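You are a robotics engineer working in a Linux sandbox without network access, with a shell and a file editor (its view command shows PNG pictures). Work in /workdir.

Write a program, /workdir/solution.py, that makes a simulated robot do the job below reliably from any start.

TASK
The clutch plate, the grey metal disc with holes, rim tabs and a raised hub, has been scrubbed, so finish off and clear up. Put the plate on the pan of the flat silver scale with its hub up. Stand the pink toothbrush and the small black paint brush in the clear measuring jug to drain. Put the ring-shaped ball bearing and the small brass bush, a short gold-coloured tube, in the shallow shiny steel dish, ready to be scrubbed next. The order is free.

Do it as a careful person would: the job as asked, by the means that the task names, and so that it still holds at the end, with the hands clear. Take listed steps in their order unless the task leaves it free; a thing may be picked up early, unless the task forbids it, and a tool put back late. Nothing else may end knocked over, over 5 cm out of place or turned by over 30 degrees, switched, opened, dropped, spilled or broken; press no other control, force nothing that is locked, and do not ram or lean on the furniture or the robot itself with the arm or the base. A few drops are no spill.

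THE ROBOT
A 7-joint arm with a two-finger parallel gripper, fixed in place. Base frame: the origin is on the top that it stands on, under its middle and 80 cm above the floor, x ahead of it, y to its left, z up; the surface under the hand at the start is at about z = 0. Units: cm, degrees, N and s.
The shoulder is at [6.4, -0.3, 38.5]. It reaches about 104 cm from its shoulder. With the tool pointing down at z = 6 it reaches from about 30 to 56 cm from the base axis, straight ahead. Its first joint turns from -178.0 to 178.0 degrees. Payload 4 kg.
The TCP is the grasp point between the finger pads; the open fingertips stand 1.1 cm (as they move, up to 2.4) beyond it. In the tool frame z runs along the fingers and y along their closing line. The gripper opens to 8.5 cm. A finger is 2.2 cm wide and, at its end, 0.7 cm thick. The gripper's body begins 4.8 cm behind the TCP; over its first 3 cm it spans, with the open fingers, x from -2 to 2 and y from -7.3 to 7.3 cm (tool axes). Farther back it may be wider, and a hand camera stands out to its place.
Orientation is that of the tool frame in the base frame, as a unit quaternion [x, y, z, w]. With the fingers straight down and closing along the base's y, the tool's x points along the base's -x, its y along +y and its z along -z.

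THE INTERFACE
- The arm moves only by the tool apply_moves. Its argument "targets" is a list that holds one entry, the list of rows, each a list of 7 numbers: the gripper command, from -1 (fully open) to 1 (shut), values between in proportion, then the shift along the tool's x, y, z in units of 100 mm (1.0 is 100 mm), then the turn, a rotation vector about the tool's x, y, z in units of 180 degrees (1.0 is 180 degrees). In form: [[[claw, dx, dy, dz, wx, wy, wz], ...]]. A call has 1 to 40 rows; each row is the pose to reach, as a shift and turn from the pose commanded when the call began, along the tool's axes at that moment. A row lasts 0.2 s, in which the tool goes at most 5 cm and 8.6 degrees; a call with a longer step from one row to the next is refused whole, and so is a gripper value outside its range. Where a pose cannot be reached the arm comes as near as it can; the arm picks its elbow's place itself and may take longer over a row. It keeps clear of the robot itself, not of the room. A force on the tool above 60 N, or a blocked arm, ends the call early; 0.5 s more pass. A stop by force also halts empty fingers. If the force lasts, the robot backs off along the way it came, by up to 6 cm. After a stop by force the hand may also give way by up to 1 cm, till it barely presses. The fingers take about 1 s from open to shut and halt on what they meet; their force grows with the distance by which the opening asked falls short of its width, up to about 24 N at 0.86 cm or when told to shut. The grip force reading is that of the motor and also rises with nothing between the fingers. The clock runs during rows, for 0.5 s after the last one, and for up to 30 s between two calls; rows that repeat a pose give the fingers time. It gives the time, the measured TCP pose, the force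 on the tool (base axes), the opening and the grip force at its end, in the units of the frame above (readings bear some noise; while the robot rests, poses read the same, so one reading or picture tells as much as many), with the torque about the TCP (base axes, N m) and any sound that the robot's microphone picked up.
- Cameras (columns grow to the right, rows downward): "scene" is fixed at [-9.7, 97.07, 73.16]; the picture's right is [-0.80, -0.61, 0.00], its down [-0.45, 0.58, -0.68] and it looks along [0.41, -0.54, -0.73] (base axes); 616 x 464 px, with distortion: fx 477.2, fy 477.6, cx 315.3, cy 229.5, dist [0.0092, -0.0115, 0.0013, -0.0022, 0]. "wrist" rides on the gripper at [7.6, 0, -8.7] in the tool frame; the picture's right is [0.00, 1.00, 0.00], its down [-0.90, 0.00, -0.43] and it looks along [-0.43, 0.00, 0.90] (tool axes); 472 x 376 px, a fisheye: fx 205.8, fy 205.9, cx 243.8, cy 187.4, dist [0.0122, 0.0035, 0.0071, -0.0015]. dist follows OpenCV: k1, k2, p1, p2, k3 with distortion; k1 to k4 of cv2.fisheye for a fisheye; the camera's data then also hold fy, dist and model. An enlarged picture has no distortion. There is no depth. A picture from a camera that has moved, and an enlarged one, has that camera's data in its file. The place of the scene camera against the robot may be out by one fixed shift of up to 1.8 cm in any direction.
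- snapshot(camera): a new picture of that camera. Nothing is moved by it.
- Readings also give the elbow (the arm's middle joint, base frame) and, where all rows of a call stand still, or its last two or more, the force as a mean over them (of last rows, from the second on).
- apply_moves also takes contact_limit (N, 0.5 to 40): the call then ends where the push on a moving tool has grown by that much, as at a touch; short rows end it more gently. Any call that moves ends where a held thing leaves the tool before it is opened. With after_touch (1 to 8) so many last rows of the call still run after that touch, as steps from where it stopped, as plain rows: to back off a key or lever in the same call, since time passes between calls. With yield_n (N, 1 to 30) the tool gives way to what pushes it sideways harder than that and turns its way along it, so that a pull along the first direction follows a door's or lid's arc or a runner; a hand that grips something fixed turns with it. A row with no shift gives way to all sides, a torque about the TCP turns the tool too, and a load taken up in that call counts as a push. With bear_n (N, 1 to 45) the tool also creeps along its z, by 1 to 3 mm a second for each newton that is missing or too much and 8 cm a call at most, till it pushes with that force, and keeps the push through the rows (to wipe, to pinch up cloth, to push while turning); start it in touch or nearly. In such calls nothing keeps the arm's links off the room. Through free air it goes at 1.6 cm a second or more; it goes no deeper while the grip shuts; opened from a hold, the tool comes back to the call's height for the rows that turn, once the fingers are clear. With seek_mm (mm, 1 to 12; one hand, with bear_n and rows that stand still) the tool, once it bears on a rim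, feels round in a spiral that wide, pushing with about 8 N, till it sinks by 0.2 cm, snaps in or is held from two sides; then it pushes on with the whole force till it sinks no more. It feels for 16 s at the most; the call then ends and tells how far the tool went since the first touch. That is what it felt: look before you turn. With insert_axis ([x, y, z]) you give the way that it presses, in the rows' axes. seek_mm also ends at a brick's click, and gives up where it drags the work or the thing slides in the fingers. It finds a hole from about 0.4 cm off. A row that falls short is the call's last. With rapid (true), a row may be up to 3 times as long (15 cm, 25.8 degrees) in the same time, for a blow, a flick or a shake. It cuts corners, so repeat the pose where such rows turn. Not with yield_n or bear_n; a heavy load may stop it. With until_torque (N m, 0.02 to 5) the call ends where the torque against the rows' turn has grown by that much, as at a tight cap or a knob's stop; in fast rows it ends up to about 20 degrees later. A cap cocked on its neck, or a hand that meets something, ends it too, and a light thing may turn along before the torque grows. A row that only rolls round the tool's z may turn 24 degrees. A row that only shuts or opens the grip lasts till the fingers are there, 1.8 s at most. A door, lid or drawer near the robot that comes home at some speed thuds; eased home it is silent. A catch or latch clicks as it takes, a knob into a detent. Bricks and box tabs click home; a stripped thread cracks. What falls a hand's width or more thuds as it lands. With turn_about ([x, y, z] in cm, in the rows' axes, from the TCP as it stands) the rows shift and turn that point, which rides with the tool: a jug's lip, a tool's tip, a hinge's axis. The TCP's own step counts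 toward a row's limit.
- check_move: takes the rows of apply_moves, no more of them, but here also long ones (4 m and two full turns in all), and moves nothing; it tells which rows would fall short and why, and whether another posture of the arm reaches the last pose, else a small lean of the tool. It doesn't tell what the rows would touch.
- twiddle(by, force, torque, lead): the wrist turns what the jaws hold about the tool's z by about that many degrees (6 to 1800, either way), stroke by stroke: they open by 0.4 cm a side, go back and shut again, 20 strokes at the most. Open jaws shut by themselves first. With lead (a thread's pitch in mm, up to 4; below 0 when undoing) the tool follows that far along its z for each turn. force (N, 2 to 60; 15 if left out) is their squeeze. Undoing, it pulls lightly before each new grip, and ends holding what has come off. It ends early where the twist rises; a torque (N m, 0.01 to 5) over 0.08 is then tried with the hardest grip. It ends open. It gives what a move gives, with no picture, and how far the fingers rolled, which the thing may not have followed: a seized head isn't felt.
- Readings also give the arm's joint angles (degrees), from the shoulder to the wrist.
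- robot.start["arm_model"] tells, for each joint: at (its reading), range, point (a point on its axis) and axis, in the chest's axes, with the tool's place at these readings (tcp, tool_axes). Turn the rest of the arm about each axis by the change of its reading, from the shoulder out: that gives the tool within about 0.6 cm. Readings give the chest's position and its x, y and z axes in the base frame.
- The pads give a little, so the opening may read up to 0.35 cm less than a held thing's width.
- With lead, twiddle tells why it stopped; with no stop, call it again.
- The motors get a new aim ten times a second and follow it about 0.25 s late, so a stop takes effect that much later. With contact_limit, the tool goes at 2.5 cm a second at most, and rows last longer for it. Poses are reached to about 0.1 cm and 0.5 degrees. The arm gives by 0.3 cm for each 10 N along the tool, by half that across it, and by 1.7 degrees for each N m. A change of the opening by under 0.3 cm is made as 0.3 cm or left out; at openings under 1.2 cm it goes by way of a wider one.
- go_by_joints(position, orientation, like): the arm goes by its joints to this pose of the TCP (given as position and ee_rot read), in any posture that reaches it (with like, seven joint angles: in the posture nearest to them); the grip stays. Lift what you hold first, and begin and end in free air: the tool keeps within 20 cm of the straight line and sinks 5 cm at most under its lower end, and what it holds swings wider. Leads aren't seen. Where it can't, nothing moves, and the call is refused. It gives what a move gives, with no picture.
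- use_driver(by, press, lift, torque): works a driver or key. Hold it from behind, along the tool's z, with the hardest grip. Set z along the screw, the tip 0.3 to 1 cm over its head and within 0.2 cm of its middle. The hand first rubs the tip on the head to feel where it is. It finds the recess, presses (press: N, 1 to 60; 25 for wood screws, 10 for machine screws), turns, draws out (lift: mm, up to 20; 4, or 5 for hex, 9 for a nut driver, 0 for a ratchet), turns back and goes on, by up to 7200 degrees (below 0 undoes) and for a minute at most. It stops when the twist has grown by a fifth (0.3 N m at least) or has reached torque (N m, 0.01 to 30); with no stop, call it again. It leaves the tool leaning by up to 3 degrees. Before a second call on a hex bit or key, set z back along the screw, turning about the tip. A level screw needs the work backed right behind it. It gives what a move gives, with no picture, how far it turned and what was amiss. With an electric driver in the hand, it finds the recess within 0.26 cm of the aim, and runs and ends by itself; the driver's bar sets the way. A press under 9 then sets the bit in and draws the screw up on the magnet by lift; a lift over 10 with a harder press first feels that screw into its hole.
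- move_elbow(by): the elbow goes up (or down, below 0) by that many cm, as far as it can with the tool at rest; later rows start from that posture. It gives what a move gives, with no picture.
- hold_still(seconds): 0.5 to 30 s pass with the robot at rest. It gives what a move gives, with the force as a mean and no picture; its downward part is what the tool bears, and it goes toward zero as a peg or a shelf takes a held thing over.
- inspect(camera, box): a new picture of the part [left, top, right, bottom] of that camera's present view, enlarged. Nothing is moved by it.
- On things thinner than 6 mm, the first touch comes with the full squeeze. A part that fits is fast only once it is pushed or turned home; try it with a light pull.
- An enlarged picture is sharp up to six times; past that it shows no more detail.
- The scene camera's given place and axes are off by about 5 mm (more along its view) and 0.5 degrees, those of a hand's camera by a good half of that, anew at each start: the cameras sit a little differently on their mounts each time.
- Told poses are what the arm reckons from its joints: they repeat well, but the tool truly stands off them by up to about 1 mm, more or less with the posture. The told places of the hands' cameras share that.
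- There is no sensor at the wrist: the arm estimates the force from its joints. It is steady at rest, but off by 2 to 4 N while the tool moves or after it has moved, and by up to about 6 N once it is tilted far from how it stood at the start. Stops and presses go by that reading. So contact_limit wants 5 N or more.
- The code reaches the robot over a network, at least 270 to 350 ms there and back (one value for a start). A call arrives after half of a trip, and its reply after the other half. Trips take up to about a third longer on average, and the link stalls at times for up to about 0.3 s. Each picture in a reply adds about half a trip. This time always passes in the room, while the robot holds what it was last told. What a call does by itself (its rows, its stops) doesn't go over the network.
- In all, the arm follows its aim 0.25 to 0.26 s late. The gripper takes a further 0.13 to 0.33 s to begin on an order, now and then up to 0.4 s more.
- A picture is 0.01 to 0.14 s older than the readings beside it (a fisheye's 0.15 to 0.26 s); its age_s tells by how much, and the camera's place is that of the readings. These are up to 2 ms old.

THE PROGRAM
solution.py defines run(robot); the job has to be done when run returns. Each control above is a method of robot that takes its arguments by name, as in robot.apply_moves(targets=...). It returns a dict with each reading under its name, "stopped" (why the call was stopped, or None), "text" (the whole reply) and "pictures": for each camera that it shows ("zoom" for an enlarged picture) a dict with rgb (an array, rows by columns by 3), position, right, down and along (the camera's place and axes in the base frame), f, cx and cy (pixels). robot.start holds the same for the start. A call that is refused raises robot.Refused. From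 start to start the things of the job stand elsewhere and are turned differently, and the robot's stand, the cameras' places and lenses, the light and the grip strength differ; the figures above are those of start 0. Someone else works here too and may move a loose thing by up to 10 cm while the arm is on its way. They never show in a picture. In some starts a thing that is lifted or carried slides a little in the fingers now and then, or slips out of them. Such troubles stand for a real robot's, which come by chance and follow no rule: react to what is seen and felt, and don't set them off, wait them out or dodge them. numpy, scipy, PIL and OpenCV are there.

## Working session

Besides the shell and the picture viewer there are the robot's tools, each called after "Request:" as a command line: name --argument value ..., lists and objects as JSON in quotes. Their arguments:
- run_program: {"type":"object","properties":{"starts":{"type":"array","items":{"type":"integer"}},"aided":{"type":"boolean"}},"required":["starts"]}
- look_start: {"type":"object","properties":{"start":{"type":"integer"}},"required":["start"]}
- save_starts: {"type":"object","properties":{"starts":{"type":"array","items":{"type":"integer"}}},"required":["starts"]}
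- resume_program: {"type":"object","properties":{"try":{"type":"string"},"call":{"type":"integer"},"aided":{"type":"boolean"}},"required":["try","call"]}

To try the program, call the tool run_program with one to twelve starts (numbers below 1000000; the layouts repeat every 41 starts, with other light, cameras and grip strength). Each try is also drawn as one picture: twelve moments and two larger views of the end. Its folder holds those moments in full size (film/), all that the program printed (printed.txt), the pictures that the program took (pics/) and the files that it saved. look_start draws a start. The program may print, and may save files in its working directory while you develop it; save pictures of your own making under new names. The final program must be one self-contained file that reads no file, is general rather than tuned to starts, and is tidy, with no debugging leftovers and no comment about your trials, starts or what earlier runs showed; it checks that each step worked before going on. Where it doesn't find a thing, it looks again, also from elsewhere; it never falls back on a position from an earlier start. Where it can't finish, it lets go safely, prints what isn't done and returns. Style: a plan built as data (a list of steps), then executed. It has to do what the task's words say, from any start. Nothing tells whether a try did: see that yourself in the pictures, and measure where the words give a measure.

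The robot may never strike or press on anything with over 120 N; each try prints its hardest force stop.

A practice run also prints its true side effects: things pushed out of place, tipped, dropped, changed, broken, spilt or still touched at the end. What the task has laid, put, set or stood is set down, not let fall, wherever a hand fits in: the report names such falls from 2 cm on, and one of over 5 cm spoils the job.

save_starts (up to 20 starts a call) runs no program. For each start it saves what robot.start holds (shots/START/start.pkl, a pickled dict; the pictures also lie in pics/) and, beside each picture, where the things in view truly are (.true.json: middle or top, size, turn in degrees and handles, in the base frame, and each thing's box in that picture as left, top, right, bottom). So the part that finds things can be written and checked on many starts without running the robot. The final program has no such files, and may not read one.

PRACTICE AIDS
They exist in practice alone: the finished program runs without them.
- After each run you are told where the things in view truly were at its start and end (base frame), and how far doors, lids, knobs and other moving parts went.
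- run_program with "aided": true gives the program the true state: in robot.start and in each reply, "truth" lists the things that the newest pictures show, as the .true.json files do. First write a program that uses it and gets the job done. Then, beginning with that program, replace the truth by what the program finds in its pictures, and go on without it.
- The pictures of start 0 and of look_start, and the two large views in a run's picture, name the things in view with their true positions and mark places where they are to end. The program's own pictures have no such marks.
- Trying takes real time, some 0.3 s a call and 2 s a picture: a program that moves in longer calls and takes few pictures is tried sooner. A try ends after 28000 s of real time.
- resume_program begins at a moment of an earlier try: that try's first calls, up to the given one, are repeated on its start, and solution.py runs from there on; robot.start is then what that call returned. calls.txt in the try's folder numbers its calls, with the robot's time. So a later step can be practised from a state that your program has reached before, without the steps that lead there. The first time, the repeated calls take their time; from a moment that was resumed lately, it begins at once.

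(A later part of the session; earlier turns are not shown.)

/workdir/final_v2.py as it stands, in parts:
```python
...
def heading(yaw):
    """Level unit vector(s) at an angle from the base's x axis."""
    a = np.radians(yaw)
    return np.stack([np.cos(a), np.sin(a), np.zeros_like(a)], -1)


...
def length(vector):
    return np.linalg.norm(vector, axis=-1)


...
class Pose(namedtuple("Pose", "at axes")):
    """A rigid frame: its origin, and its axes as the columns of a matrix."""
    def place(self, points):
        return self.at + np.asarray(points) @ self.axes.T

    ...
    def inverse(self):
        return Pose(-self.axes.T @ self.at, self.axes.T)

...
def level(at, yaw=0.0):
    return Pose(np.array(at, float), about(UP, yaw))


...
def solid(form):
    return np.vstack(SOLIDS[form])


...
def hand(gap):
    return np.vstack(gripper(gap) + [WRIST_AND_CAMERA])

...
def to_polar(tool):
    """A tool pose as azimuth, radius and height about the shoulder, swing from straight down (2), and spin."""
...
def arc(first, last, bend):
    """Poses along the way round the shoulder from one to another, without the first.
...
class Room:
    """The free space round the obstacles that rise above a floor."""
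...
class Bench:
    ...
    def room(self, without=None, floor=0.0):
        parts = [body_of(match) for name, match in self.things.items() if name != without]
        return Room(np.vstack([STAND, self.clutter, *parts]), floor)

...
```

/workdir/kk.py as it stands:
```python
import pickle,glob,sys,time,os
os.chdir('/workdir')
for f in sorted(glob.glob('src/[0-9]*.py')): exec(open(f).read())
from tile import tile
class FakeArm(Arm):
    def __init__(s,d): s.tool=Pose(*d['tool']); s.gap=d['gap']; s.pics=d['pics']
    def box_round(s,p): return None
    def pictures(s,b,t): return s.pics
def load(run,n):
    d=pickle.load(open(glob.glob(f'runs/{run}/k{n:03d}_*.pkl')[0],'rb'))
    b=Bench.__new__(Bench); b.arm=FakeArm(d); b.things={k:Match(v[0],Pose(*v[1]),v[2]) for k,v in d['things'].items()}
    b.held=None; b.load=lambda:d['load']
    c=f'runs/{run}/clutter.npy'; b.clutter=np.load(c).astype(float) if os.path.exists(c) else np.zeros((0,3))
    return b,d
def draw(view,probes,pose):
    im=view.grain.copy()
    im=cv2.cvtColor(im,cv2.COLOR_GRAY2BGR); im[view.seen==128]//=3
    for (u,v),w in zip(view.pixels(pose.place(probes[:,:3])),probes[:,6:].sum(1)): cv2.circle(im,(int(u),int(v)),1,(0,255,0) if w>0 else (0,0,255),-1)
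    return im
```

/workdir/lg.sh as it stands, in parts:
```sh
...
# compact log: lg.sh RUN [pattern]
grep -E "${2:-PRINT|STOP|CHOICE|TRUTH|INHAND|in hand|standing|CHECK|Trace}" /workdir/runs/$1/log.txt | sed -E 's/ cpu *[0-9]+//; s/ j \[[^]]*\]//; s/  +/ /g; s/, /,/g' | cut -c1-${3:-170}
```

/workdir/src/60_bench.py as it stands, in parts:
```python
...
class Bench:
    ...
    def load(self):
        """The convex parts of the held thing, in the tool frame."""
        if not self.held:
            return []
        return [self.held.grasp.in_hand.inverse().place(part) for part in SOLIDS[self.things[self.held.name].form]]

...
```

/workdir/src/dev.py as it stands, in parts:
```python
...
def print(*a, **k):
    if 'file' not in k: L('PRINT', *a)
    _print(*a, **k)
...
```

Request:
run_program --starts '[117]' --aided true

```text
start 117: the program ran to its end; ended at 699 s after 376 calls; force stops 0; side effects: none; picture: runs/034_start117/film.png
truly, at the start (base frame, cm): clutch plate middle [71.6, 13.2, 1.7], turned 49.0 degrees; parts scale pan top [88.2, 24.9, 1.8], turned -135.0 degrees; toothbrush middle [60.8, -1.5, 0.7], turned 80.0 degrees; measuring jug middle [45.4, 4.1, 7.3], turned -134.0 degrees; oil brush middle [89.0, 4.3, 0.7], turned -149.0 degrees; ball bearing middle [61.4, 22.6, 0.8], turned -102.0 degrees; bolt dish middle [69.1, 45.8, 2.1], turned 2.0 degrees; brass bush middle [38.3, 9.4, 1.1], turned -6.0 degrees
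truly, at the end (base frame, cm): clutch plate middle [88.1, 24.8, 3.5], turned 50.0 degrees; parts scale pan top [88.2, 24.9, 1.8], turned -135.0 degrees; toothbrush middle [47.1, 5.9, 8.6], turned 111.0 degrees; measuring jug middle [45.4, 4.1, 7.3], turned -134.0 degrees; oil brush middle [44.8, 7.1, 8.7], turned -57.0 degrees; ball bearing middle [68.0, 45.0, 2.2], turned -87.0 degrees; bolt dish middle [69.1, 45.8, 2.1], turned 2.0 degrees; brass bush middle [72.3, 48.0, 2.5], turned 69.0 degrees
truly, parts that move: parts scale tare button slides from 0 (shut) to 2 (open) mm: -0 at the start, -0 to -0 on the way, -0 at the end
Setback: the fingers met something above the paint brush.
Done: put the clutch plate on the scale's pan, hub up
Done: put the brass bush in the steel dish
Done: put the ball bearing in the steel dish
Done: stand the paint brush in the jug
Done: stand the toothbrush in the jug
```

```bash
cd /workdir && sed -E 's/ cpu *[0-9]+//; s/  +/ /g; s/, /,/g' runs/034_start117/log.txt | awk '/CHOICE paint/{p=1} /CHOICE tooth/{p=0} p' | cut -c1-200
```

```text
[183 329s] CHOICE paint brush STAGING cost 3.35 tilt -36 at [-3.9,-0.3,2.6] width 4
[184 329s] route to [-2.0,75.0,13.0,27.0,-24.0,-133.0] (31,'top',30)
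[185 340s] move 18 [76.6,20.3,20.7] gap 8.51 0N Fz -0.9 j [6,56,-7,60,-15,46,-53] 
[186 344s] move 17 [81.4,-3.1,12.6] gap 8.51 0N Fz -1.8 j [-16,67,-4,58,-41,44,-93] 
[187 344s] match 24 r 1.5 paint brush 0.71 at [89.3,4.2,0.0] yaw 31 | err [0.26,-0.15] yaw -0 z 0.7 tilt 0
[188 347s] move 4 [81.4,-3.1,12.6] gap 7.2 0N Fz -1.9 j [-16,67,-4,58,-41,44,-93] 
[189 349s] move 4 [83.8,-0.4,7.1] gap 7.2 0N Fz -0.9 j [-13,74,-4,50,-41,42,-94] 
[191 349s] match 25 r 1.5 paint brush 0.70 at [89.2,4.2,0.0] yaw 30 | err [0.21,-0.07] yaw -1 z 0.7 tilt 0
[192 353s] move 9cl [85.0,0.9,4.6] gap 7.2 0N Fz -1.3 j [-12,78,-3,45,-41,43,-95] 
[193 356s] move 12cl [86.0,1.9,2.6] gap 7.2 0N Fz 0.0 j [-10,82,-2,41,-41,43,-97] 
[194 359s] move 4 [86.1,1.9,2.7] gap 4.19 31N Fz 1.3 j [-10,82,-2,40,-41,44,-98] 
[195 361s] move 6 [83.7,-0.4,7.0] gap 4.16 31N Fz -1.4 j [-13,74,-4,50,-41,43,-94] INHAND [-0.03,-0.03,-0.03] tilt 1/0
[196 361s] route to [19.0,51.0,5.0,11.0,34.0,-19.0] (33,'top',12)
[197 366s] move 19 [68.4,10.8,12.0] gap 4.16 31N Fz -2.0 j [1,68,-2,47,-15,75,-59] INHAND [0.0,-0.13,-0.03] tilt 17/17
[198 370s] move 18 [54.3,16.3,5.0] gap 4.16 30N Fz -2.1 j [10,80,-11,40,2,95,-16] INHAND [0.06,-0.23,0.02] tilt 1/0
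[199 374s] move 13cl [54.3,16.3,2.6] gap 4.16 31N Fz 2.0 j [11,83,-11,40,2,93,-16] INHAND [-0.02,-0.25,0.05] tilt 1/0
[200 376s] move 4 [54.3,16.2,2.6] gap 5.44 0N Fz -0.2 j [11,83,-11,40,2,93,-16] INHAND [-0.05,-0.27,0.1] tilt 0/0
[201 378s] move 7 [54.3,16.2,10.6] gap 5.44 0N Fz 0.2 j [10,74,-11,43,1,97,-16] 
[202 380s] move 4 [54.3,16.2,10.6] gap 8.51 0N Fz 0.2 j [10,74,-11,43,1,97,-16] 
[202 380s] CHOICE paint brush STAGING cost 0.67 tilt -12 at [-3.1,-0.1,2.6] width 4
[203 380s] route to [19.0,52.0,13.0,1.0,12.0,-4.0] (8,'top',13)
[204 390s] move 10 [55.6,16.9,12.6] gap 8.51 0N Fz -0.1 j [12,56,-12,74,10,64,-10] 
[206 390s] match 26 r 1.5 paint brush 0.64 at [50.5,16.5,0.0] yaw 176 | err [0.09,-0.0] yaw -0 z 0.7 tilt 0
[207 393s] move 4 [55.6,16.9,12.6] gap 7.23 0N Fz -0.1 j [12,56,-12,74,10,64,-10] 
[208 395s] move 4 [54.5,16.5,7.0] gap 7.23 0N Fz -0.4 j [12,60,-10,77,9,56,-13] 
[212 395s] match 27 r 1.5 paint brush 0.71 at [50.5,16.4,0.0] yaw 176 | err [0.09,-0.05] yaw 0 z 0.7 tilt 0
[213 400s] move 7cl [54.0,16.4,4.6] gap 7.23 0N Fz -1.8 j [12,62,-10,79,9,52,-14] 
[214 403s] move 11cl [53.7,16.3,2.6] gap 7.23 0N Fz -1.1 j [13,64,-10,78,9,51,-13] 
[214 403s] TRUTH moved oil brush [50.4,16.5,0.7] -> [50.3,15.7,0.7] yaw -4.0 12.0 tilt 1
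[215 405s] move 4 [53.7,16.3,2.6] gap 4.06 33N Fz -1.0 j [13,64,-10,78,9,51,-13] 
[216 407s] move 6 [54.5,16.6,7.0] gap 4.06 33N Fz -0.7 j [12,60,-11,77,9,56,-14] INHAND [0.25,-0.05,-0.04] tilt 1/0
[217 407s] route to [22.0,64.0,5.0,1.0,12.0,-7.0] (6,'top',7)
[218 410s] move 8 [64.9,23.7,5.1] gap 4.06 32N Fz -1.7 j [19,78,-10,36,9,78,-10] INHAND [0.3,-0.07,-0.01] tilt 0/0
[219 414s] move 13cl [64.9,23.7,2.6] gap 4.06 33N Fz 3.3 j [18,80,-10,35,9,78,-9] INHAND [0.33,0.02,-0.0] tilt 1/0
[220 416s] move 4 [64.9,23.7,2.4] gap 5.38 0N Fz 1.3 j [18,80,-10,35,9,77,-9] INHAND [0.32,-0.0,0.19] tilt 0/0
[221 418s] move 7 [64.9,23.7,10.6] gap 5.38 0N Fz -1.1 j [18,73,-11,36,8,83,-9] 
[222 420s] move 4 [64.9,23.7,10.6] gap 8.51 0N Fz -1.4 j [18,73,-11,36,8,83,-9] 
[222 420s] CHOICE paint brush final cost 1.03 tilt 20 at [7.0,-0.0,2.8] width 2.3
[223 420s] route to [24.0,50.0,13.0,-3.0,-20.0,-9.0] (7,'top',13)
[224 428s] move 9 [51.6,20.1,12.8] gap 8.51 0N Fz -1.6 j [29,40,4,117,21,4,-32] 
[226 428s] match 28 r 1.5 paint brush 0.83 at [62.0,22.7,0.0] yaw -165 | err [0.39,-0.1] yaw -1 z 0.7 tilt 0
[227 432s] move 4 [51.6,20.1,12.8] gap 4.74 0N Fz -1.7 j [29,40,4,117,21,4,-32] 
[228 434s] move 4 [53.6,20.4,7.3] gap 4.74 0N Fz -2.2 j [29,49,6,113,21,-2,-31] 
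[232 434s] match 29 r 1.5 paint brush 0.86 at [62.0,22.6,0.0] yaw -165 | err [0.39,-0.17] yaw -1 z 0.7 tilt 0
[232 434s] TRUTH moved oil brush [61.6,22.8,0.7] -> [55.2,24.4,0.7] yaw 16.0 17.0 tilt 0
[233 438s] move 8cl [54.5,20.6,4.7] gap 4.74 0N Fz -3.1 j [29,53,6,111,20,-4,-31] 
[234 441s] move 11cl [55.1,20.8,3.6] gap 4.74 0N Fz -1.4 j [29,54,6,110,20,-4,-31] STOP stopped in row 9: the force on the tool changed by as much a
[235 443s] move 3 [53.5,20.3,7.2] gap 4.74 0N Fz -1.5 j [29,49,6,114,20,-2,-31] 
[235 443s] PRINT Setback: the fingers met something above the paint brush.
[237 446s] move 4 [53.5,20.3,7.2] gap 6.05 0N Fz -1.4 j [29,49,6,114,20,-2,-31] 
[238 448s] move 5 [53.6,20.3,13.1] gap 6.05 0N Fz -0.8 j [26,41,1,113,20,7,-29] 
[239 451s] move 4 [53.5,20.3,13.0] gap 8.51 0N Fz -0.8 j [26,41,1,113,20,7,-29] 
[240 451s] route to [22.0,57.0,30.0,0.0,-10.0,0.0] (8,'top',30)
[241 454s] move 10 [59.2,21.6,30.2] gap 8.51 0N Fz -0.7 j [12,35,-17,80,12,57,-9] 
[245 454s] match 30 r 12 paint brush 0.68 at [55.9,24.6,0.0] yaw -163 | err [0.46,-0.02] yaw -0 z 0.7 tilt 0
[245 454s] CHOICE paint brush final cost 0.17 tilt 20 at [7.0,-0.0,2.8] width 2.3
[246 454s] route to [29.0,45.0,13.0,-4.0,-20.0,-12.0] (9,'top',30)
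[247 467s] move 11 [45.6,21.4,12.8] gap 8.51 0N Fz -1.3 j [38,37,10,126,22,-2,-37] 
[249 467s] match 31 r 1.5 paint brush 0.84 at [55.8,24.4,0.0] yaw -163 | err [0.41,-0.17] yaw -0 z 0.7 tilt 0
[250 471s] move 4 [45.6,21.4,12.8] gap 4.74 0N Fz -1.2 j [38,37,9,126,22,-2,-37] 
[251 473s] move 4 [47.5,21.9,7.3] gap 4.74 0N Fz -3.2 j [40,47,12,123,20,-9,-37] 
[255 473s] match 32 r 1.5 paint brush 0.88 at [55.8,24.4,0.0] yaw -164 | err [0.41,-0.2] yaw -1 z 0.7 tilt 0
[256 478s] move 8cl [48.3,22.1,4.7] gap 4.74 0N Fz -0.8 j [39,51,12,120,20,-11,-37] 
[257 480s] move 11cl [49.1,22.5,2.8] gap 4.74 0N Fz -1.0 j [39,55,12,118,19,-12,-36] 
[258 483s] move 4 [49.1,22.5,2.8] gap 2.5 33N Fz -1.5 j [39,55,12,118,19,-12,-37] 
[259 485s] move 6 [47.5,21.9,7.2] gap 2.5 33N Fz -1.8 j [39,47,11,122,20,-9,-36] INHAND [0.27,-0.24,0.02] tilt 0/0
[261 485s] in hand 33 ([0.03,-0.0,-0.17],[-0.0,-1.5,-0.0])
[262 485s] route to [8.0,41.0,36.0,52.0,21.0,-68.0] (31,'top',37)
[263 497s] move 18 [47.7,16.3,37.2] gap 2.5 32N Fz -2.7 j [3,18,-10,94,-14,65,-16] INHAND [0.32,0.01,0.19] tilt 27/23
[264 501s] move 17 [46.1,5.7,35.8] gap 2.5 33N Fz -1.8 j [-18,43,-1,78,-34,103,-37] INHAND [0.16,0.07,0.16] tilt 75/77
[266 501s] match 34 r 1.5 jug 0.39 at [46.8,5.0,0.0] yaw -139 | err [0.34,-0.2] yaw -5 z 7.3 tilt 0
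[268 501s] match 35 r 12 jug 0.57 at [46.6,5.2,0.0] yaw -135 | err [0.19,-0.02] yaw -1 z 7.3 tilt 0
[270 501s] in hand 36 ([0.0,-0.0,0.0],[0.0,0.0,0.0])
[271 509s] move 3 [45.9,5.7,35.8] gap 2.5 33N Fz -2.6 j [-18,42,-1,79,-35,102,-37] INHAND [0.16,0.1,0.18] tilt 75/77
[273 509s] match 37 r 1.5 jug 0.38 at [46.8,5.0,0.0] yaw -139 | err [0.37,-0.22] yaw -5 z 7.3 tilt 0
[275 509s] match 38 r 12 jug 0.56 at [46.6,5.1,0.0] yaw -136 | err [0.19,-0.1] yaw -2 z 7.3 tilt 0
[276 517s] move 20cl [45.9,5.8,27.0] gap 2.5 33N Fz 0.3 j [-18,49,-1,84,-34,93,-30] INHAND [0.25,0.13,0.16] tilt 75/77
[277 522s] move 19cl [45.8,5.6,18.6] gap 2.5 33N Fz 0.5 j [-18,58,-1,84,-34,86,-25] INHAND [0.26,0.07,0.08] tilt 76/77
[278 524s] move 10cl [45.9,5.6,16.6] gap 2.5 33N Fz 0.4 j [-18,60,0,83,-33,84,-24] INHAND [0.21,0.09,0.1] tilt 75/77
[279 526s] move 4 [45.9,5.6,16.7] gap 3.78 0N Fz 0.9 j [-18,60,0,83,-33,84,-24] INHAND [-0.23,0.26,-1.54] tilt 69/77
[280 529s] move 6 [45.8,5.6,24.6] gap 3.78 0N Fz 0.4 j [-18,52,-1,84,-33,91,-29] 
[281 531s] move 4 [45.8,5.6,24.6] gap 8.51 0N Fz 0.3 j [-18,52,-1,83,-33,91,-29] 
[282 531s] route to [7.0,38.0,36.0,0.0,-10.0,0.0] (21,'top',36)
[283 537s] move 23 [43.8,4.7,36.2] gap 8.51 0N Fz -0.1 j [-2,6,-10,110,1,54,-1] 
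[287 537s] match 39 r 12 jug 0.70 at [47.0,5.2,0.0] yaw -135 | err [0.52,0.03] yaw -1 z 7.3 tilt 0
[288 537s] route to [-14.0,38.0,36.0,0.0,-10.0,0.0] (7,'top',36)
[289 546s] move 9 [43.3,-9.1,36.1] gap 8.51 0N Fz -2.2 j [-13,6,1,110,0,54,1] 
[291 546s] route to [28.0,38.0,36.0,0.0,-10.0,0.0] (11,'top',36)
[292 550s] move 13 [40.0,17.9,36.1] gap 8.51 0N Fz -3.0 j [11,7,-19,109,4,54,-3] 
[293 550s] standing 40 paint brush 0.74 at [45.0,7.5,8.3] yaw 123 lean 22 | err [0.27,0.44] yaw 1 z 8.7 tilt 69
```

```bash
cd /workdir && python3 - <<'E'
import json,glob,os,numpy as np
fs=sorted(glob.glob('runs/033_start117/pics/*.json'))
last=None
for f in fs:
    d=json.load(open(f)); p=d['position']
    if p!=last:
        n=int(os.path.basename(f)[:3])
        if 150<n<330: print(n,p,d['along'],d['right'])
    last=p
E
```

```text
151 [78.43, 23.27, 40.02] [0.0323, 0.0057, -0.9995] [0.3016, -0.9534, 0.0043]
154 [32.37, 16.11, 24.19] [0.1762, -0.1748, -0.9687] [-0.712, -0.7022, -0.0028]
158 [35.4, 12.47, 18.73] [0.1783, -0.174, -0.9684] [-0.7052, -0.709, -0.0025]
166 [71.63, 48.05, 19.8] [0.2191, 0.1194, -0.9683] [0.5054, -0.8629, 0.008]
167 [71.63, 48.05, 19.81] [0.2192, 0.1194, -0.9683] [0.5053, -0.8629, 0.008]
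168 [71.63, 48.05, 19.79] [0.2191, 0.1193, -0.9684] [0.5054, -0.8629, 0.008]
171 [71.86, 47.53, 19.91] [0.223, 0.125, -0.9668] [0.4979, -0.8672, 0.0027]
172 [71.86, 47.53, 19.9] [0.2229, 0.1249, -0.9668] [0.4979, -0.8672, 0.0027]
183 [67.74, 44.19, 40.07] [-0.1075, -0.0729, -0.9915] [0.5826, -0.8128, -0.0034]
184 [67.74, 44.18, 40.07] [-0.1075, -0.073, -0.9915] [0.5826, -0.8128, -0.0034]
188 [63.03, 23.15, 23.08] [-0.1291, -0.0392, -0.9909] [0.2625, -0.9649, 0.004]
191 [64.52, 23.18, 17.61] [-0.1247, -0.0315, -0.9917] [0.2618, -0.9652, -0.0023]
199 [72.19, 47.51, 18.79] [-0.1051, -0.0642, -0.9924] [0.4994, -0.8664, 0.0031]
200 [72.18, 47.51, 18.75] [-0.1055, -0.0644, -0.9923] [0.4994, -0.8664, 0.0031]
201 [72.18, 47.51, 18.76] [-0.1055, -0.0644, -0.9924] [0.4994, -0.8664, 0.0031]
202 [72.18, 47.51, 18.77] [-0.1053, -0.0643, -0.9924] [0.4994, -0.8664, 0.0031]
205 [72.11, 47.17, 18.71] [-0.1132, -0.0611, -0.9917] [0.4993, -0.8665, -0.0037]
206 [72.1, 47.17, 18.7] [-0.1132, -0.0611, -0.9917] [0.4993, -0.8665, -0.0037]
207 [72.11, 47.17, 18.71] [-0.1132, -0.0611, -0.9917] [0.4993, -0.8665, -0.0037]
208 [72.1, 47.17, 18.71] [-0.1132, -0.0611, -0.9917] [0.4993, -0.8664, -0.0037]
217 [67.7, 44.42, 40.05] [-0.1141, -0.0825, -0.99] [0.5829, -0.8125, 0.0004]
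222 [73.39, -11.14, 14.98] [0.6243, 0.6228, -0.4715] [-0.7069, 0.7073, -0.0017]
226 [75.86, -8.48, 9.65] [0.6144, 0.6261, -0.4799] [-0.7136, 0.7006, 0.0003]
227 [75.85, -8.49, 9.63] [0.6143, 0.6261, -0.4801] [-0.7135, 0.7007, 0.0007]
238 [84.5, 3.0, 24.09] [0.2248, 0.1175, -0.9673] [0.4688, -0.8833, 0.0017]
241 [89.08, 5.18, 18.53] [0.2251, 0.1171, -0.9673] [0.4695, -0.8829, 0.0025]
242 [89.09, 5.18, 18.54] [0.2252, 0.1171, -0.9673] [0.4695, -0.8829, 0.0025]
244 [89.08, 5.18, 18.53] [0.2251, 0.1171, -0.9673] [0.4695, -0.8829, 0.0024]
261 [44.13, 17.84, 23.41] [-0.0924, 0.0299, -0.9953] [-0.2575, -0.9663, -0.0051]
266 [46.9, 16.91, 18.03] [-0.0917, 0.0292, -0.9953] [-0.2571, -0.9664, -0.0047]
267 [46.9, 16.91, 18.04] [-0.0917, 0.0292, -0.9953] [-0.2572, -0.9664, -0.0046]
268 [46.9, 16.91, 18.03] [-0.0917, 0.0291, -0.9954] [-0.2572, -0.9664, -0.0045]
274 [46.77, 17.02, 18.01] [-0.0894, 0.0191, -0.9959] [-0.2557, -0.9667, 0.0044]
275 [46.79, 17.05, 18.01] [-0.0894, 0.0191, -0.9959] [-0.2555, -0.9668, 0.0044]
280 [52.11, -4.19, 33.98] [-0.4939, 0.8594, -0.1317] [-0.867, -0.4984, -0.0013]
281 [52.11, -4.19, 33.97] [-0.4939, 0.8594, -0.1316] [-0.867, -0.4984, -0.0012]
284 [50.75, -3.64, 34.02] [-0.4938, 0.8596, -0.1313] [-0.8671, -0.4983, -0.0011]
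291 [50.42, -3.75, 33.98] [-0.4937, 0.8596, -0.1315] [-0.8671, -0.4981, -0.0009]
293 [50.42, -3.74, 33.97] [-0.4937, 0.8596, -0.1315] [-0.8672, -0.4981, -0.0009]
294 [50.42, -3.75, 33.98] [-0.4936, 0.8596, -0.1316] [-0.8672, -0.4981, -0.001]
305 [48.69, 6.02, 45.98] [-0.2624, -0.0325, -0.9644] [0.1428, -0.9898, -0.0055]
306 [48.69, 6.02, 45.99] [-0.2623, -0.0325, -0.9645] [0.1428, -0.9898, -0.0055]
311 [48.19, -9.6, 46.01] [-0.2534, 0.0576, -0.9656] [-0.2209, -0.9753, -0.0002]
314 [43.6, 21.29, 46.02] [-0.2258, -0.1304, -0.9654] [0.4922, -0.8705, 0.0025]
319 [63.46, 9.9, 24.14] [-0.0145, -0.0824, -0.9965] [-0.983, 0.1833, -0.0008]
322 [62.58, 6.57, 18.56] [-0.011, -0.0745, -0.9971] [-0.983, 0.1837, -0.0028]
324 [62.58, 6.57, 18.55] [-0.0111, -0.0745, -0.9971] [-0.983, 0.1837, -0.0028]
```

```bash
cd /workdir && cat > solution.py <<'E'
def run(robot):
    s = robot.start
    print({k: s.get(k) for k in ("clock", "position", "ee_rot", "joint angles", "elbow", "finger_gap")})
    r = robot.snapshot(camera="scene")
    for t in r.get("truth") or []:
        if t["name"] in ("measuring jug", "oil brush"):
            print(t["name"], t.get("centre"), t["yaw"], t.get("tilt"))
E
```

```text
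(no output)
```

Request:
resume_program --try "033_start117" --call 220 --aided true

```text
start 117: the program ran to its end; ended at 390 s after 1 calls; force stops 0; side effects: oil brush is still touched; picture: runs/035_start117/film.png
truly, at the start (base frame, cm): clutch plate middle [71.6, 13.2, 1.7], turned 49.0 degrees; parts scale pan top [88.2, 24.9, 1.8], turned -135.0 degrees; toothbrush middle [60.8, -1.5, 0.7], turned 80.0 degrees; measuring jug middle [45.4, 4.1, 7.3], turned -134.0 degrees; oil brush middle [89.0, 4.3, 0.7], turned -149.0 degrees; ball bearing middle [61.4, 22.6, 0.8], turned -102.0 degrees; bolt dish middle [69.1, 45.8, 2.1], turned 2.0 degrees; brass bush middle [38.3, 9.4, 1.1], turned -6.0 degrees
truly, at the end (base frame, cm): clutch plate middle [88.2, 24.8, 3.5], turned 50.0 degrees; toothbrush middle [60.8, -1.5, 0.7], turned 80.0 degrees; measuring jug middle [45.4, 4.1, 7.3], turned -134.0 degrees; oil brush middle [50.7, 16.1, 3.2], turned -14.0 degrees; ball bearing middle [68.0, 45.0, 2.2], turned -87.0 degrees; bolt dish middle [69.1, 45.8, 2.1], turned 2.0 degrees; brass bush middle [72.2, 47.9, 2.5], turned 69.0 degrees; parts scale tare button middle [77.0, 28.4, 1.9], slid to -0.0 (shut 0.0, open 0.2); parts scale middle [87.0, 26.2, 0.9], turned -135.0 degrees; fan cowl middle [38.2, -24.0, 2.3], turned -105.0 degrees
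truly, parts that move: parts scale tare button slides from 0 (shut) to 2 (open) mm: -0 at the start, -0 to -0 on the way, -0 at the end
{'clock': 389.6, 'position': [54.31, 15.21, 5.04], 'ee_rot': [0.123, 0.932, 0.047, -0.337], 'joint angles': [-4.3, 87.6, -48.8, 40.5, 28.8, 97.2, 141.1], 'elbow': [47.81, -3.91, 40.8], 'finger_gap': 4.06}
measuring jug [45.4, 4.1, 7.3] -134.0 0
oil brush [50.7, 16.1, 3.2] -14.0 0
```

Request:
resume_program --try "033_start117" --call 227 --aided true

```text
start 117: the program ran to its end; ended at 417 s after 1 calls; force stops 0; side effects: none; picture: runs/036_start117/film.png
truly, at the start (base frame, cm): clutch plate middle [71.6, 13.2, 1.7], turned 49.0 degrees; parts scale pan top [88.2, 24.9, 1.8], turned -135.0 degrees; toothbrush middle [60.8, -1.5, 0.7], turned 80.0 degrees; measuring jug middle [45.4, 4.1, 7.3], turned -134.0 degrees; oil brush middle [89.0, 4.3, 0.7], turned -149.0 degrees; ball bearing middle [61.4, 22.6, 0.8], turned -102.0 degrees; bolt dish middle [69.1, 45.8, 2.1], turned 2.0 degrees; brass bush middle [38.3, 9.4, 1.1], turned -6.0 degrees
truly, at the end (base frame, cm): clutch plate middle [88.2, 24.8, 3.5], turned 50.0 degrees; parts scale pan top [88.2, 24.9, 1.8], turned -135.0 degrees; toothbrush middle [60.8, -1.5, 0.7], turned 80.0 degrees; measuring jug middle [44.6, 4.6, 7.3], turned -117.0 degrees; oil brush middle [50.8, 16.0, 0.7], turned -14.0 degrees; ball bearing middle [68.0, 45.0, 2.2], turned -87.0 degrees; bolt dish middle [69.1, 45.8, 2.1], turned 2.0 degrees; brass bush middle [72.2, 47.9, 2.5], turned 69.0 degrees; parts scale tare button middle [77.0, 28.4, 1.9], slid to -0.0 (shut 0.0, open 0.2); fan cowl middle [38.2, -24.0, 2.3], turned -105.0 degrees
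truly, parts that move: parts scale tare button slides from 0 (shut) to 2 (open) mm: -0 at the start, -0 to -0 on the way, -0 at the end
{'clock': 416.1, 'position': [40.02, 19.01, 12.68], 'ee_rot': [0.977, -0.128, 0.171, 0.021], 'joint angles': [61.8, 38.4, 27.0, 131.1, -0.5, 2.2, -56.0], 'elbow': [19.01, 22.89, 71.3], 'finger_gap': 8.51}
measuring jug [44.6, 4.6, 7.3] -117.0 0
oil brush [50.8, 16.0, 0.7] -14.0 0
```

Request:
resume_program --try "033_start117" --call 226 --aided true

```text
start 117: the program ran to its end; ended at 412 s after 1 calls; force stops 0; side effects: none; picture: runs/037_start117/film.png
truly, at the start (base frame, cm): clutch plate middle [71.6, 13.2, 1.7], turned 49.0 degrees; parts scale pan top [88.2, 24.9, 1.8], turned -135.0 degrees; toothbrush middle [60.8, -1.5, 0.7], turned 80.0 degrees; measuring jug middle [45.4, 4.1, 7.3], turned -134.0 degrees; oil brush middle [89.0, 4.3, 0.7], turned -149.0 degrees; ball bearing middle [61.4, 22.6, 0.8], turned -102.0 degrees; bolt dish middle [69.1, 45.8, 2.1], turned 2.0 degrees; brass bush middle [38.3, 9.4, 1.1], turned -6.0 degrees
truly, at the end (base frame, cm): clutch plate middle [88.2, 24.8, 3.5], turned 50.0 degrees; parts scale pan top [88.2, 24.9, 1.8], turned -135.0 degrees; toothbrush middle [60.8, -1.5, 0.7], turned 80.0 degrees; measuring jug middle [44.6, 4.6, 7.3], turned -117.0 degrees; oil brush middle [50.8, 16.0, 0.7], turned -14.0 degrees; ball bearing middle [68.0, 45.0, 2.2], turned -87.0 degrees; bolt dish middle [69.1, 45.8, 2.1], turned 2.0 degrees; brass bush middle [72.2, 47.9, 2.5], turned 69.0 degrees; parts scale tare button middle [77.0, 28.4, 1.9], slid to -0.0 (shut 0.0, open 0.2); parts scale middle [87.0, 26.2, 0.9], turned -135.0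 degrees
truly, parts that move: parts scale tare button slides from 0 (shut) to 2 (open) mm: -0 at the start, -0 to -0 on the way, -0 at the end
{'clock': 411.3, 'position': [47.04, 17.78, 11.76], 'ee_rot': [0.804, 0.588, -0.073, -0.045], 'joint angles': [6.0, 50.1, -24.9, 95.2, 20.8, 49.0, 33.0], 'elbow': [38.01, 2.79, 65.7], 'finger_gap': 8.51}
measuring jug [44.6, 4.6, 7.3] -117.0 0
oil brush [50.8, 16.0, 0.7] -14.0 0
```

Request:
resume_program --try "033_start117" --call 224 --aided true

```text
start 117: the program ran to its end; ended at 400 s after 1 calls; force stops 0; side effects: none; picture: runs/038_start117/film.png
truly, at the start (base frame, cm): clutch plate middle [71.6, 13.2, 1.7], turned 49.0 degrees; parts scale pan top [88.2, 24.9, 1.8], turned -135.0 degrees; toothbrush middle [60.8, -1.5, 0.7], turned 80.0 degrees; measuring jug middle [45.4, 4.1, 7.3], turned -134.0 degrees; oil brush middle [89.0, 4.3, 0.7], turned -149.0 degrees; ball bearing middle [61.4, 22.6, 0.8], turned -102.0 degrees; bolt dish middle [69.1, 45.8, 2.1], turned 2.0 degrees; brass bush middle [38.3, 9.4, 1.1], turned -6.0 degrees
truly, at the end (base frame, cm): clutch plate middle [88.2, 24.8, 3.5], turned 50.0 degrees; parts scale pan top [88.2, 24.9, 1.8], turned -135.0 degrees; toothbrush middle [60.8, -1.5, 0.7], turned 80.0 degrees; measuring jug middle [45.4, 4.1, 7.3], turned -134.0 degrees; oil brush middle [50.8, 16.0, 0.7], turned -14.0 degrees; ball bearing middle [68.0, 45.0, 2.2], turned -87.0 degrees; bolt dish middle [69.1, 45.8, 2.1], turned 2.0 degrees; brass bush middle [72.2, 47.9, 2.5], turned 69.0 degrees; parts scale middle [87.0, 26.2, 0.9], turned -135.0 degrees; fan cowl middle [38.2, -24.0, 2.3], turned -105.0 degrees
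truly, parts that move: parts scale tare button slides from 0 (shut) to 2 (open) mm: -0 at the start, -0 to -0 on the way, -0 at the end
{'clock': 399.7, 'position': [54.36, 15.13, 10.56], 'ee_rot': [0.124, 0.932, 0.043, -0.338], 'joint angles': [-5.2, 83.0, -51.2, 42.1, 28.4, 101.0, 138.4], 'elbow': [47.51, -4.51, 44.1], 'finger_gap': 8.51}
measuring jug [45.4, 4.1, 7.3] -134.0 0
oil brush [50.8, 16.0, 0.7] -14.0 0
```

```bash
cd /workdir && cp final_v2.py solution.py && cat > /tmp/r117.py <<'E'
import sys; sys.path.insert(0,'/workdir')
from final_v2 import *
def P(p,q): return Pose(np.array(p,float),Rotation.from_quat(q).as_matrix())
a=P([54.36,15.13,10.56],[0.124,0.932,0.043,-0.338]); m=P([47.04,17.78,11.76],[0.804,0.588,-0.073,-0.045]); b=P([40.02,19.01,12.68],[0.977,-0.128,0.171,0.021])
jug=level(np.array([45.4,4.1,0])-1.5*heading(-134),-134)
pts=jug.place(solid('jug')); room=Room(pts)
H=hand(8.51)
print(to_polar(a).round(0),to_polar(m).round(0),to_polar(b).round(0))
way=arc(a,b,0)
for p in [a]+way:
    d,i=room.tree.query(p.place(H)); k=d.argmin()
    print(p.at.round(1),round(length(p.at-a.at),1),'clear',round(d[k],2),'hand pt',H[k].round(1),'jug pt',jug.inverse().place(room.tree.data[i[k]]).round(1))
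E
python3 /tmp/r117.py
```

```text
[ 17.  51.  11.  21.  34. 147.] [23. 45. 12.  3.  9. 49.] [ 29.  39.  13. -14. -14. -44.]
[54.4 15.1 10.6] 0.0 clear 0.48 hand pt [ 1.1 -5.6 -0.4] jug pt [-7.2  0.9 12. ]
[54.  15.3 10.6] 0.5 clear 0.18 hand pt [ 1.1 -5.6 -0.4] jug pt [-7.2  0.3 12. ]
[53.5 15.5 10.7] 0.9 clear 0.06 hand pt [ 0.6 -5.6 -0.4] jug pt [-7.2 -0.3 12. ]
[53.1 15.7 10.7] 1.4 clear 0.19 hand pt [ 0.  -5.6 -1. ] jug pt [-7.2 -0.3 12.6]
[52.7 15.8 10.8] 1.8 clear 0.13 hand pt [-1.4 -7.5 -3.4] jug pt [-6.   1.5 14.5]
[52.3 16.  10.9] 2.2 clear 0.09 hand pt [-1.1 -5.  -0.4] jug pt [-7.2 -1.5 12. ]
[51.9 16.2 10.9] 2.7 clear 0.23 hand pt [-1.1 -5.6 -2.1] jug pt [-6.6 -1.5 13.9]
[51.5 16.3 11. ] 3.1 clear 0.19 hand pt [-1.9 -5.7 -2.7] jug pt [-6.6 -1.5 14.5]
[51.1 16.5 11. ] 3.6 clear 1.0 hand pt [-1.9 -5.7 -2.7] jug pt [-5.4 -2.1 14.5]
[50.7 16.6 11.1] 4.0 clear 1.29 hand pt [-1.9 -5.7 -2.7] jug pt [-5.  -3.  14.5]
[50.3 16.8 11.2] 4.5 clear 1.76 hand pt [-1.9 -5.7 -2.7] jug pt [-4.4 -3.8 14.5]
[49.8 16.9 11.2] 4.9 clear 2.31 hand pt [-1.9 -5.7 -2.7] jug pt [-4.1 -4.1 14.5]
[49.4 17.  11.3] 5.3 clear 2.97 hand pt [-1.9 -5.7 -2.7] jug pt [-3.7 -4.5 14.5]
[49.  17.2 11.3] 5.8 clear 3.65 hand pt [-1.9 -4.9 -2.7] jug pt [-3.7 -4.5 14.5]
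[48.6 17.3 11.4] 6.2 clear 4.07 hand pt [-2.   0.  -4.6] jug pt [-7.2 -1.5 14.5]
[48.2 17.4 11.5] 6.6 clear 4.12 hand pt [-2.   1.2 -4.6] jug pt [-7.2 -1.5 14.5]
[47.8 17.5 11.5] 7.1 clear 4.05 hand pt [-2.   2.5 -4.6] jug pt [-7.2 -1.5 14.5]
[47.4 17.7 11.6] 7.5 clear 3.69 hand pt [-1.9  4.1 -2.7] jug pt [-7.2 -1.5 13.2]
[47.  17.8 11.7] 7.9 clear 3.29 hand pt [-1.9  4.9 -2.7] jug pt [-7.2 -1.5 13.9]
[46.6 17.9 11.7] 8.4 clear 2.77 hand pt [-1.9  5.7 -2.7] jug pt [-7.2 -1.5 13.9]
[46.1 18.  11.8] 8.8 clear 2.34 hand pt [-1.9  5.7 -2.7] jug pt [-7.2 -1.5 13.9]
[45.7 18.1 11.8] 9.2 clear 1.96 hand pt [-1.4  7.5 -3.4] jug pt [-7.2 -1.5 14.5]
[45.3 18.2 11.9] 9.6 clear 1.41 hand pt [-1.4  7.5 -3.4] jug pt [-7.2 -1.5 14.5]
[44.9 18.3 12. ] 10.1 clear 1.63 hand pt [-1.4  7.5 -3.4] jug pt [-7.2 -1.5 14.5]
[44.5 18.3 12. ] 10.5 clear 1.82 hand pt [-1.4  7.5 -3.4] jug pt [-5.2 -2.6 14.5]
[44.1 18.4 12.1] 10.9 clear 1.7 hand pt [-1.4  7.5 -3.4] jug pt [-4.7 -3.4 14.5]
[43.7 18.5 12.1] 11.3 clear 1.75 hand pt [-1.4  7.5 -3.4] jug pt [-4.1 -4.1 14.5]
[43.3 18.6 12.2] 11.7 clear 1.88 hand pt [-1.4  7.5 -3.4] jug pt [-3.3 -4.8 14.5]
[42.9 18.6 12.3] 12.1 clear 2.08 hand pt [-1.4  7.5 -3.4] jug pt [-2.  -5.4 14.5]
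[42.5 18.7 12.3] 12.6 clear 2.36 hand pt [-0.5  7.5 -3.4] jug pt [-2.  -5.4 14.5]
[42.  18.8 12.4] 13.0 clear 2.63 hand pt [ 0.5  7.5 -3.4] jug pt [-2.  -5.4 14.5]
[41.6 18.8 12.4] 13.4 clear 2.87 hand pt [ 1.4  7.5 -3.4] jug pt [-2.  -5.4 14.5]
[41.2 18.9 12.5] 13.8 clear 3.18 hand pt [ 1.4  7.5 -3.4] jug pt [-1.1 -5.7 14.5]
[40.8 18.9 12.6] 14.2 clear 3.67 hand pt [ 1.4  7.5 -3.4] jug pt [-0.6 -5.8 14.5]
[40.4 19.  12.6] 14.6 clear 4.3 hand pt [ 1.4  7.5 -3.4] jug pt [-0.1 -5.8 14.5]
[40.  19.  12.7] 15.0 clear 5.02 hand pt [ 1.1  5.6 -0.4] jug pt [-0.6 -5.7 14. ]
```

```bash
cd /workdir && cat plan_test.py; ls; ls src; ls shots | wc -l
```

```text
from kk import *
from lay import truth
import ev
def world(s):
    T=truth(s); th={}
    for n in ev.TN:
        p,y=ev.true(T,n); th[n]=Match(n,level(p,y),1)
    return th
C=np.load('my/clutter_scale.npy')
class SimArm(Arm):
    def __init__(s): s.tool=Pose(np.array([50.,0,30]),pointing(0,0)); s.gap=8.5; s.tops=[]
    def reaches(s,p): return True
    def go(s,p,stride=0): s.tool=p[-1]; s.top=max(q.at[2] for q in p); s.tops.append(s.top)
    def lower(s,p): s.tool=p; s.low=p; return 0
    def set_gap(s,g): s.gap=g if g else s.width
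def piv(b):
    a=float(os.environ.get('PIV',0)); name,g=b.held
    if not a or b.arm.tool.at[2]<25 or getattr(b,'pivoted',None)==name: return 0
    b.pivoted=name; p=np.array(HOLDS[name][0].point,float); ax=about(SIDE,a)
    b.held=Held(name,g._replace(in_hand=Pose(p-ax@p,ax).inverse().then(g.in_hand))); return abs(a)
def sim(s,move=None):
    j=Job.__new__(Job); b=j.bench=Bench.__new__(Bench); j.arm=b.arm=SimArm(); j.blocked=[]; j.things=b.things=world(s); b.held=None
    b.clutter=b.things['scale'].pose.place(C); b.glance=lambda n:True; j.arm.follow=j.arm.go; b.measure_held_brush=lambda:piv(b)
    j.arm.tool=j.arm.under_camera if False else Pose(SHOULDER*[1,1,0]+45*heading(bearing_of(b.things['plate'].pose.at-SHOULDER))+30*UP,pointing(bearing_of(b.things['plate'].pose.at-SHOULDER),0))
    j.known_places=[m.pose.at for n,m in j.things.items() if n in HOLDS]
    if move: move(j)
    ch=j.choices
    def choices(step):
        for g,f in ch(step): j.arm.width=g.width; j.g=g; yield g,f
    j.choices=choices; out=f'{s:2d}'; t0=time.time()
    for step in PLAN[:int(os.environ.get('N',5))]:
        out+=' | '+step.thing[:2]
        try:
            for k in range(3):
                final=j.pick(step); g=j.g; tl=np.degrees(np.arcsin(g.in_hand.axes[2,0])); sp=to_polar(j.arm.low)[5]; j.arm.tops=[]
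                if final: j.set_down(lambda form: step.goals(j.things[step.target].pose, form), step.target)
                else: j.set_down(j.spare_goals)
                P=j.things[step.thing].pose; r=j.sift(step.thing,[Goal(0,P,1)])[1]; rm=min(r.left(solid(step.thing),[P.raised(h) for h in range(0,14,2)]),r.left(hand(g.width+1.3),[j.arm.low]))
                out+=f" {'' if final else 'S'}t{tl:.0f} {sp:.0f}>{to_polar(j.arm.low)[5]:.0f} c{g.cost:.1f} r{rm:.1f} h{j.arm.tops[0]:.0f}"
                b.go_to_see(step.target if final else step.thing,P.at*[1,1,0]) if final and 0 else None
                if final: break
            else: out+=' LOOP'
            if step.thing=='paint brush':
                J=j.things['jug'].pose.at; d=heading(P.yaw); ax=about(UP,P.yaw)@about(SIDE,21-90)
                j.things[step.thing]=Match(step.thing,Pose(J+.1*d+.7*UP-ax@[-8.8,0,.65],ax),1)
            az=bearing_of(P.at-SHOULDER); j.arm.tool=within_reach(Pose(P.at*[1,1,0]+(37 if 'brush' in step.thing else 30)*UP,pointing(az,10)))
        except Setback as e: out+=f' FAIL({e})'; b.held=None; j.arm.gap=8.5; j.arm.tool=within_reach(j.arm.tool.raised(20))
    print(out,f'{time.time()-t0:.0f}s',flush=True)
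if __name__=='__main__':
    for s in eval(sys.argv[1]): sim(s)
__pycache__
btn.py
build.sh
cov.py
cov2.py
dump.py
e1.py
e10.py
e11.py
e2.py
e3.py
e4.py
e5.py
e6.py
e7.py
e8.py
e9.py
ev.py
final_v1.py
final_v2.py
geo.py
j0.py
kk.py
lay.py
lg.sh
m1.py
m2.py
mont.py
moved_test.py
my
pics
plan_test.py
runs
shots
show.py
solution.py
src
src_bak1
src_bak2
src_bak3
src_bak4
start0
sub.py
t1.py
t10.py
t2.py
t3.py
t4.py
t5.py
t6.py
t7.py
t8.py
t9.py
tile.py
vis0.py
10_head.py
20_shapes.py
25_solids.py
30_vision.py
35_stereo.py
40_arm.py
50_planner.py
60_bench.py
70_job.py
collect.py
dev.py
60
```

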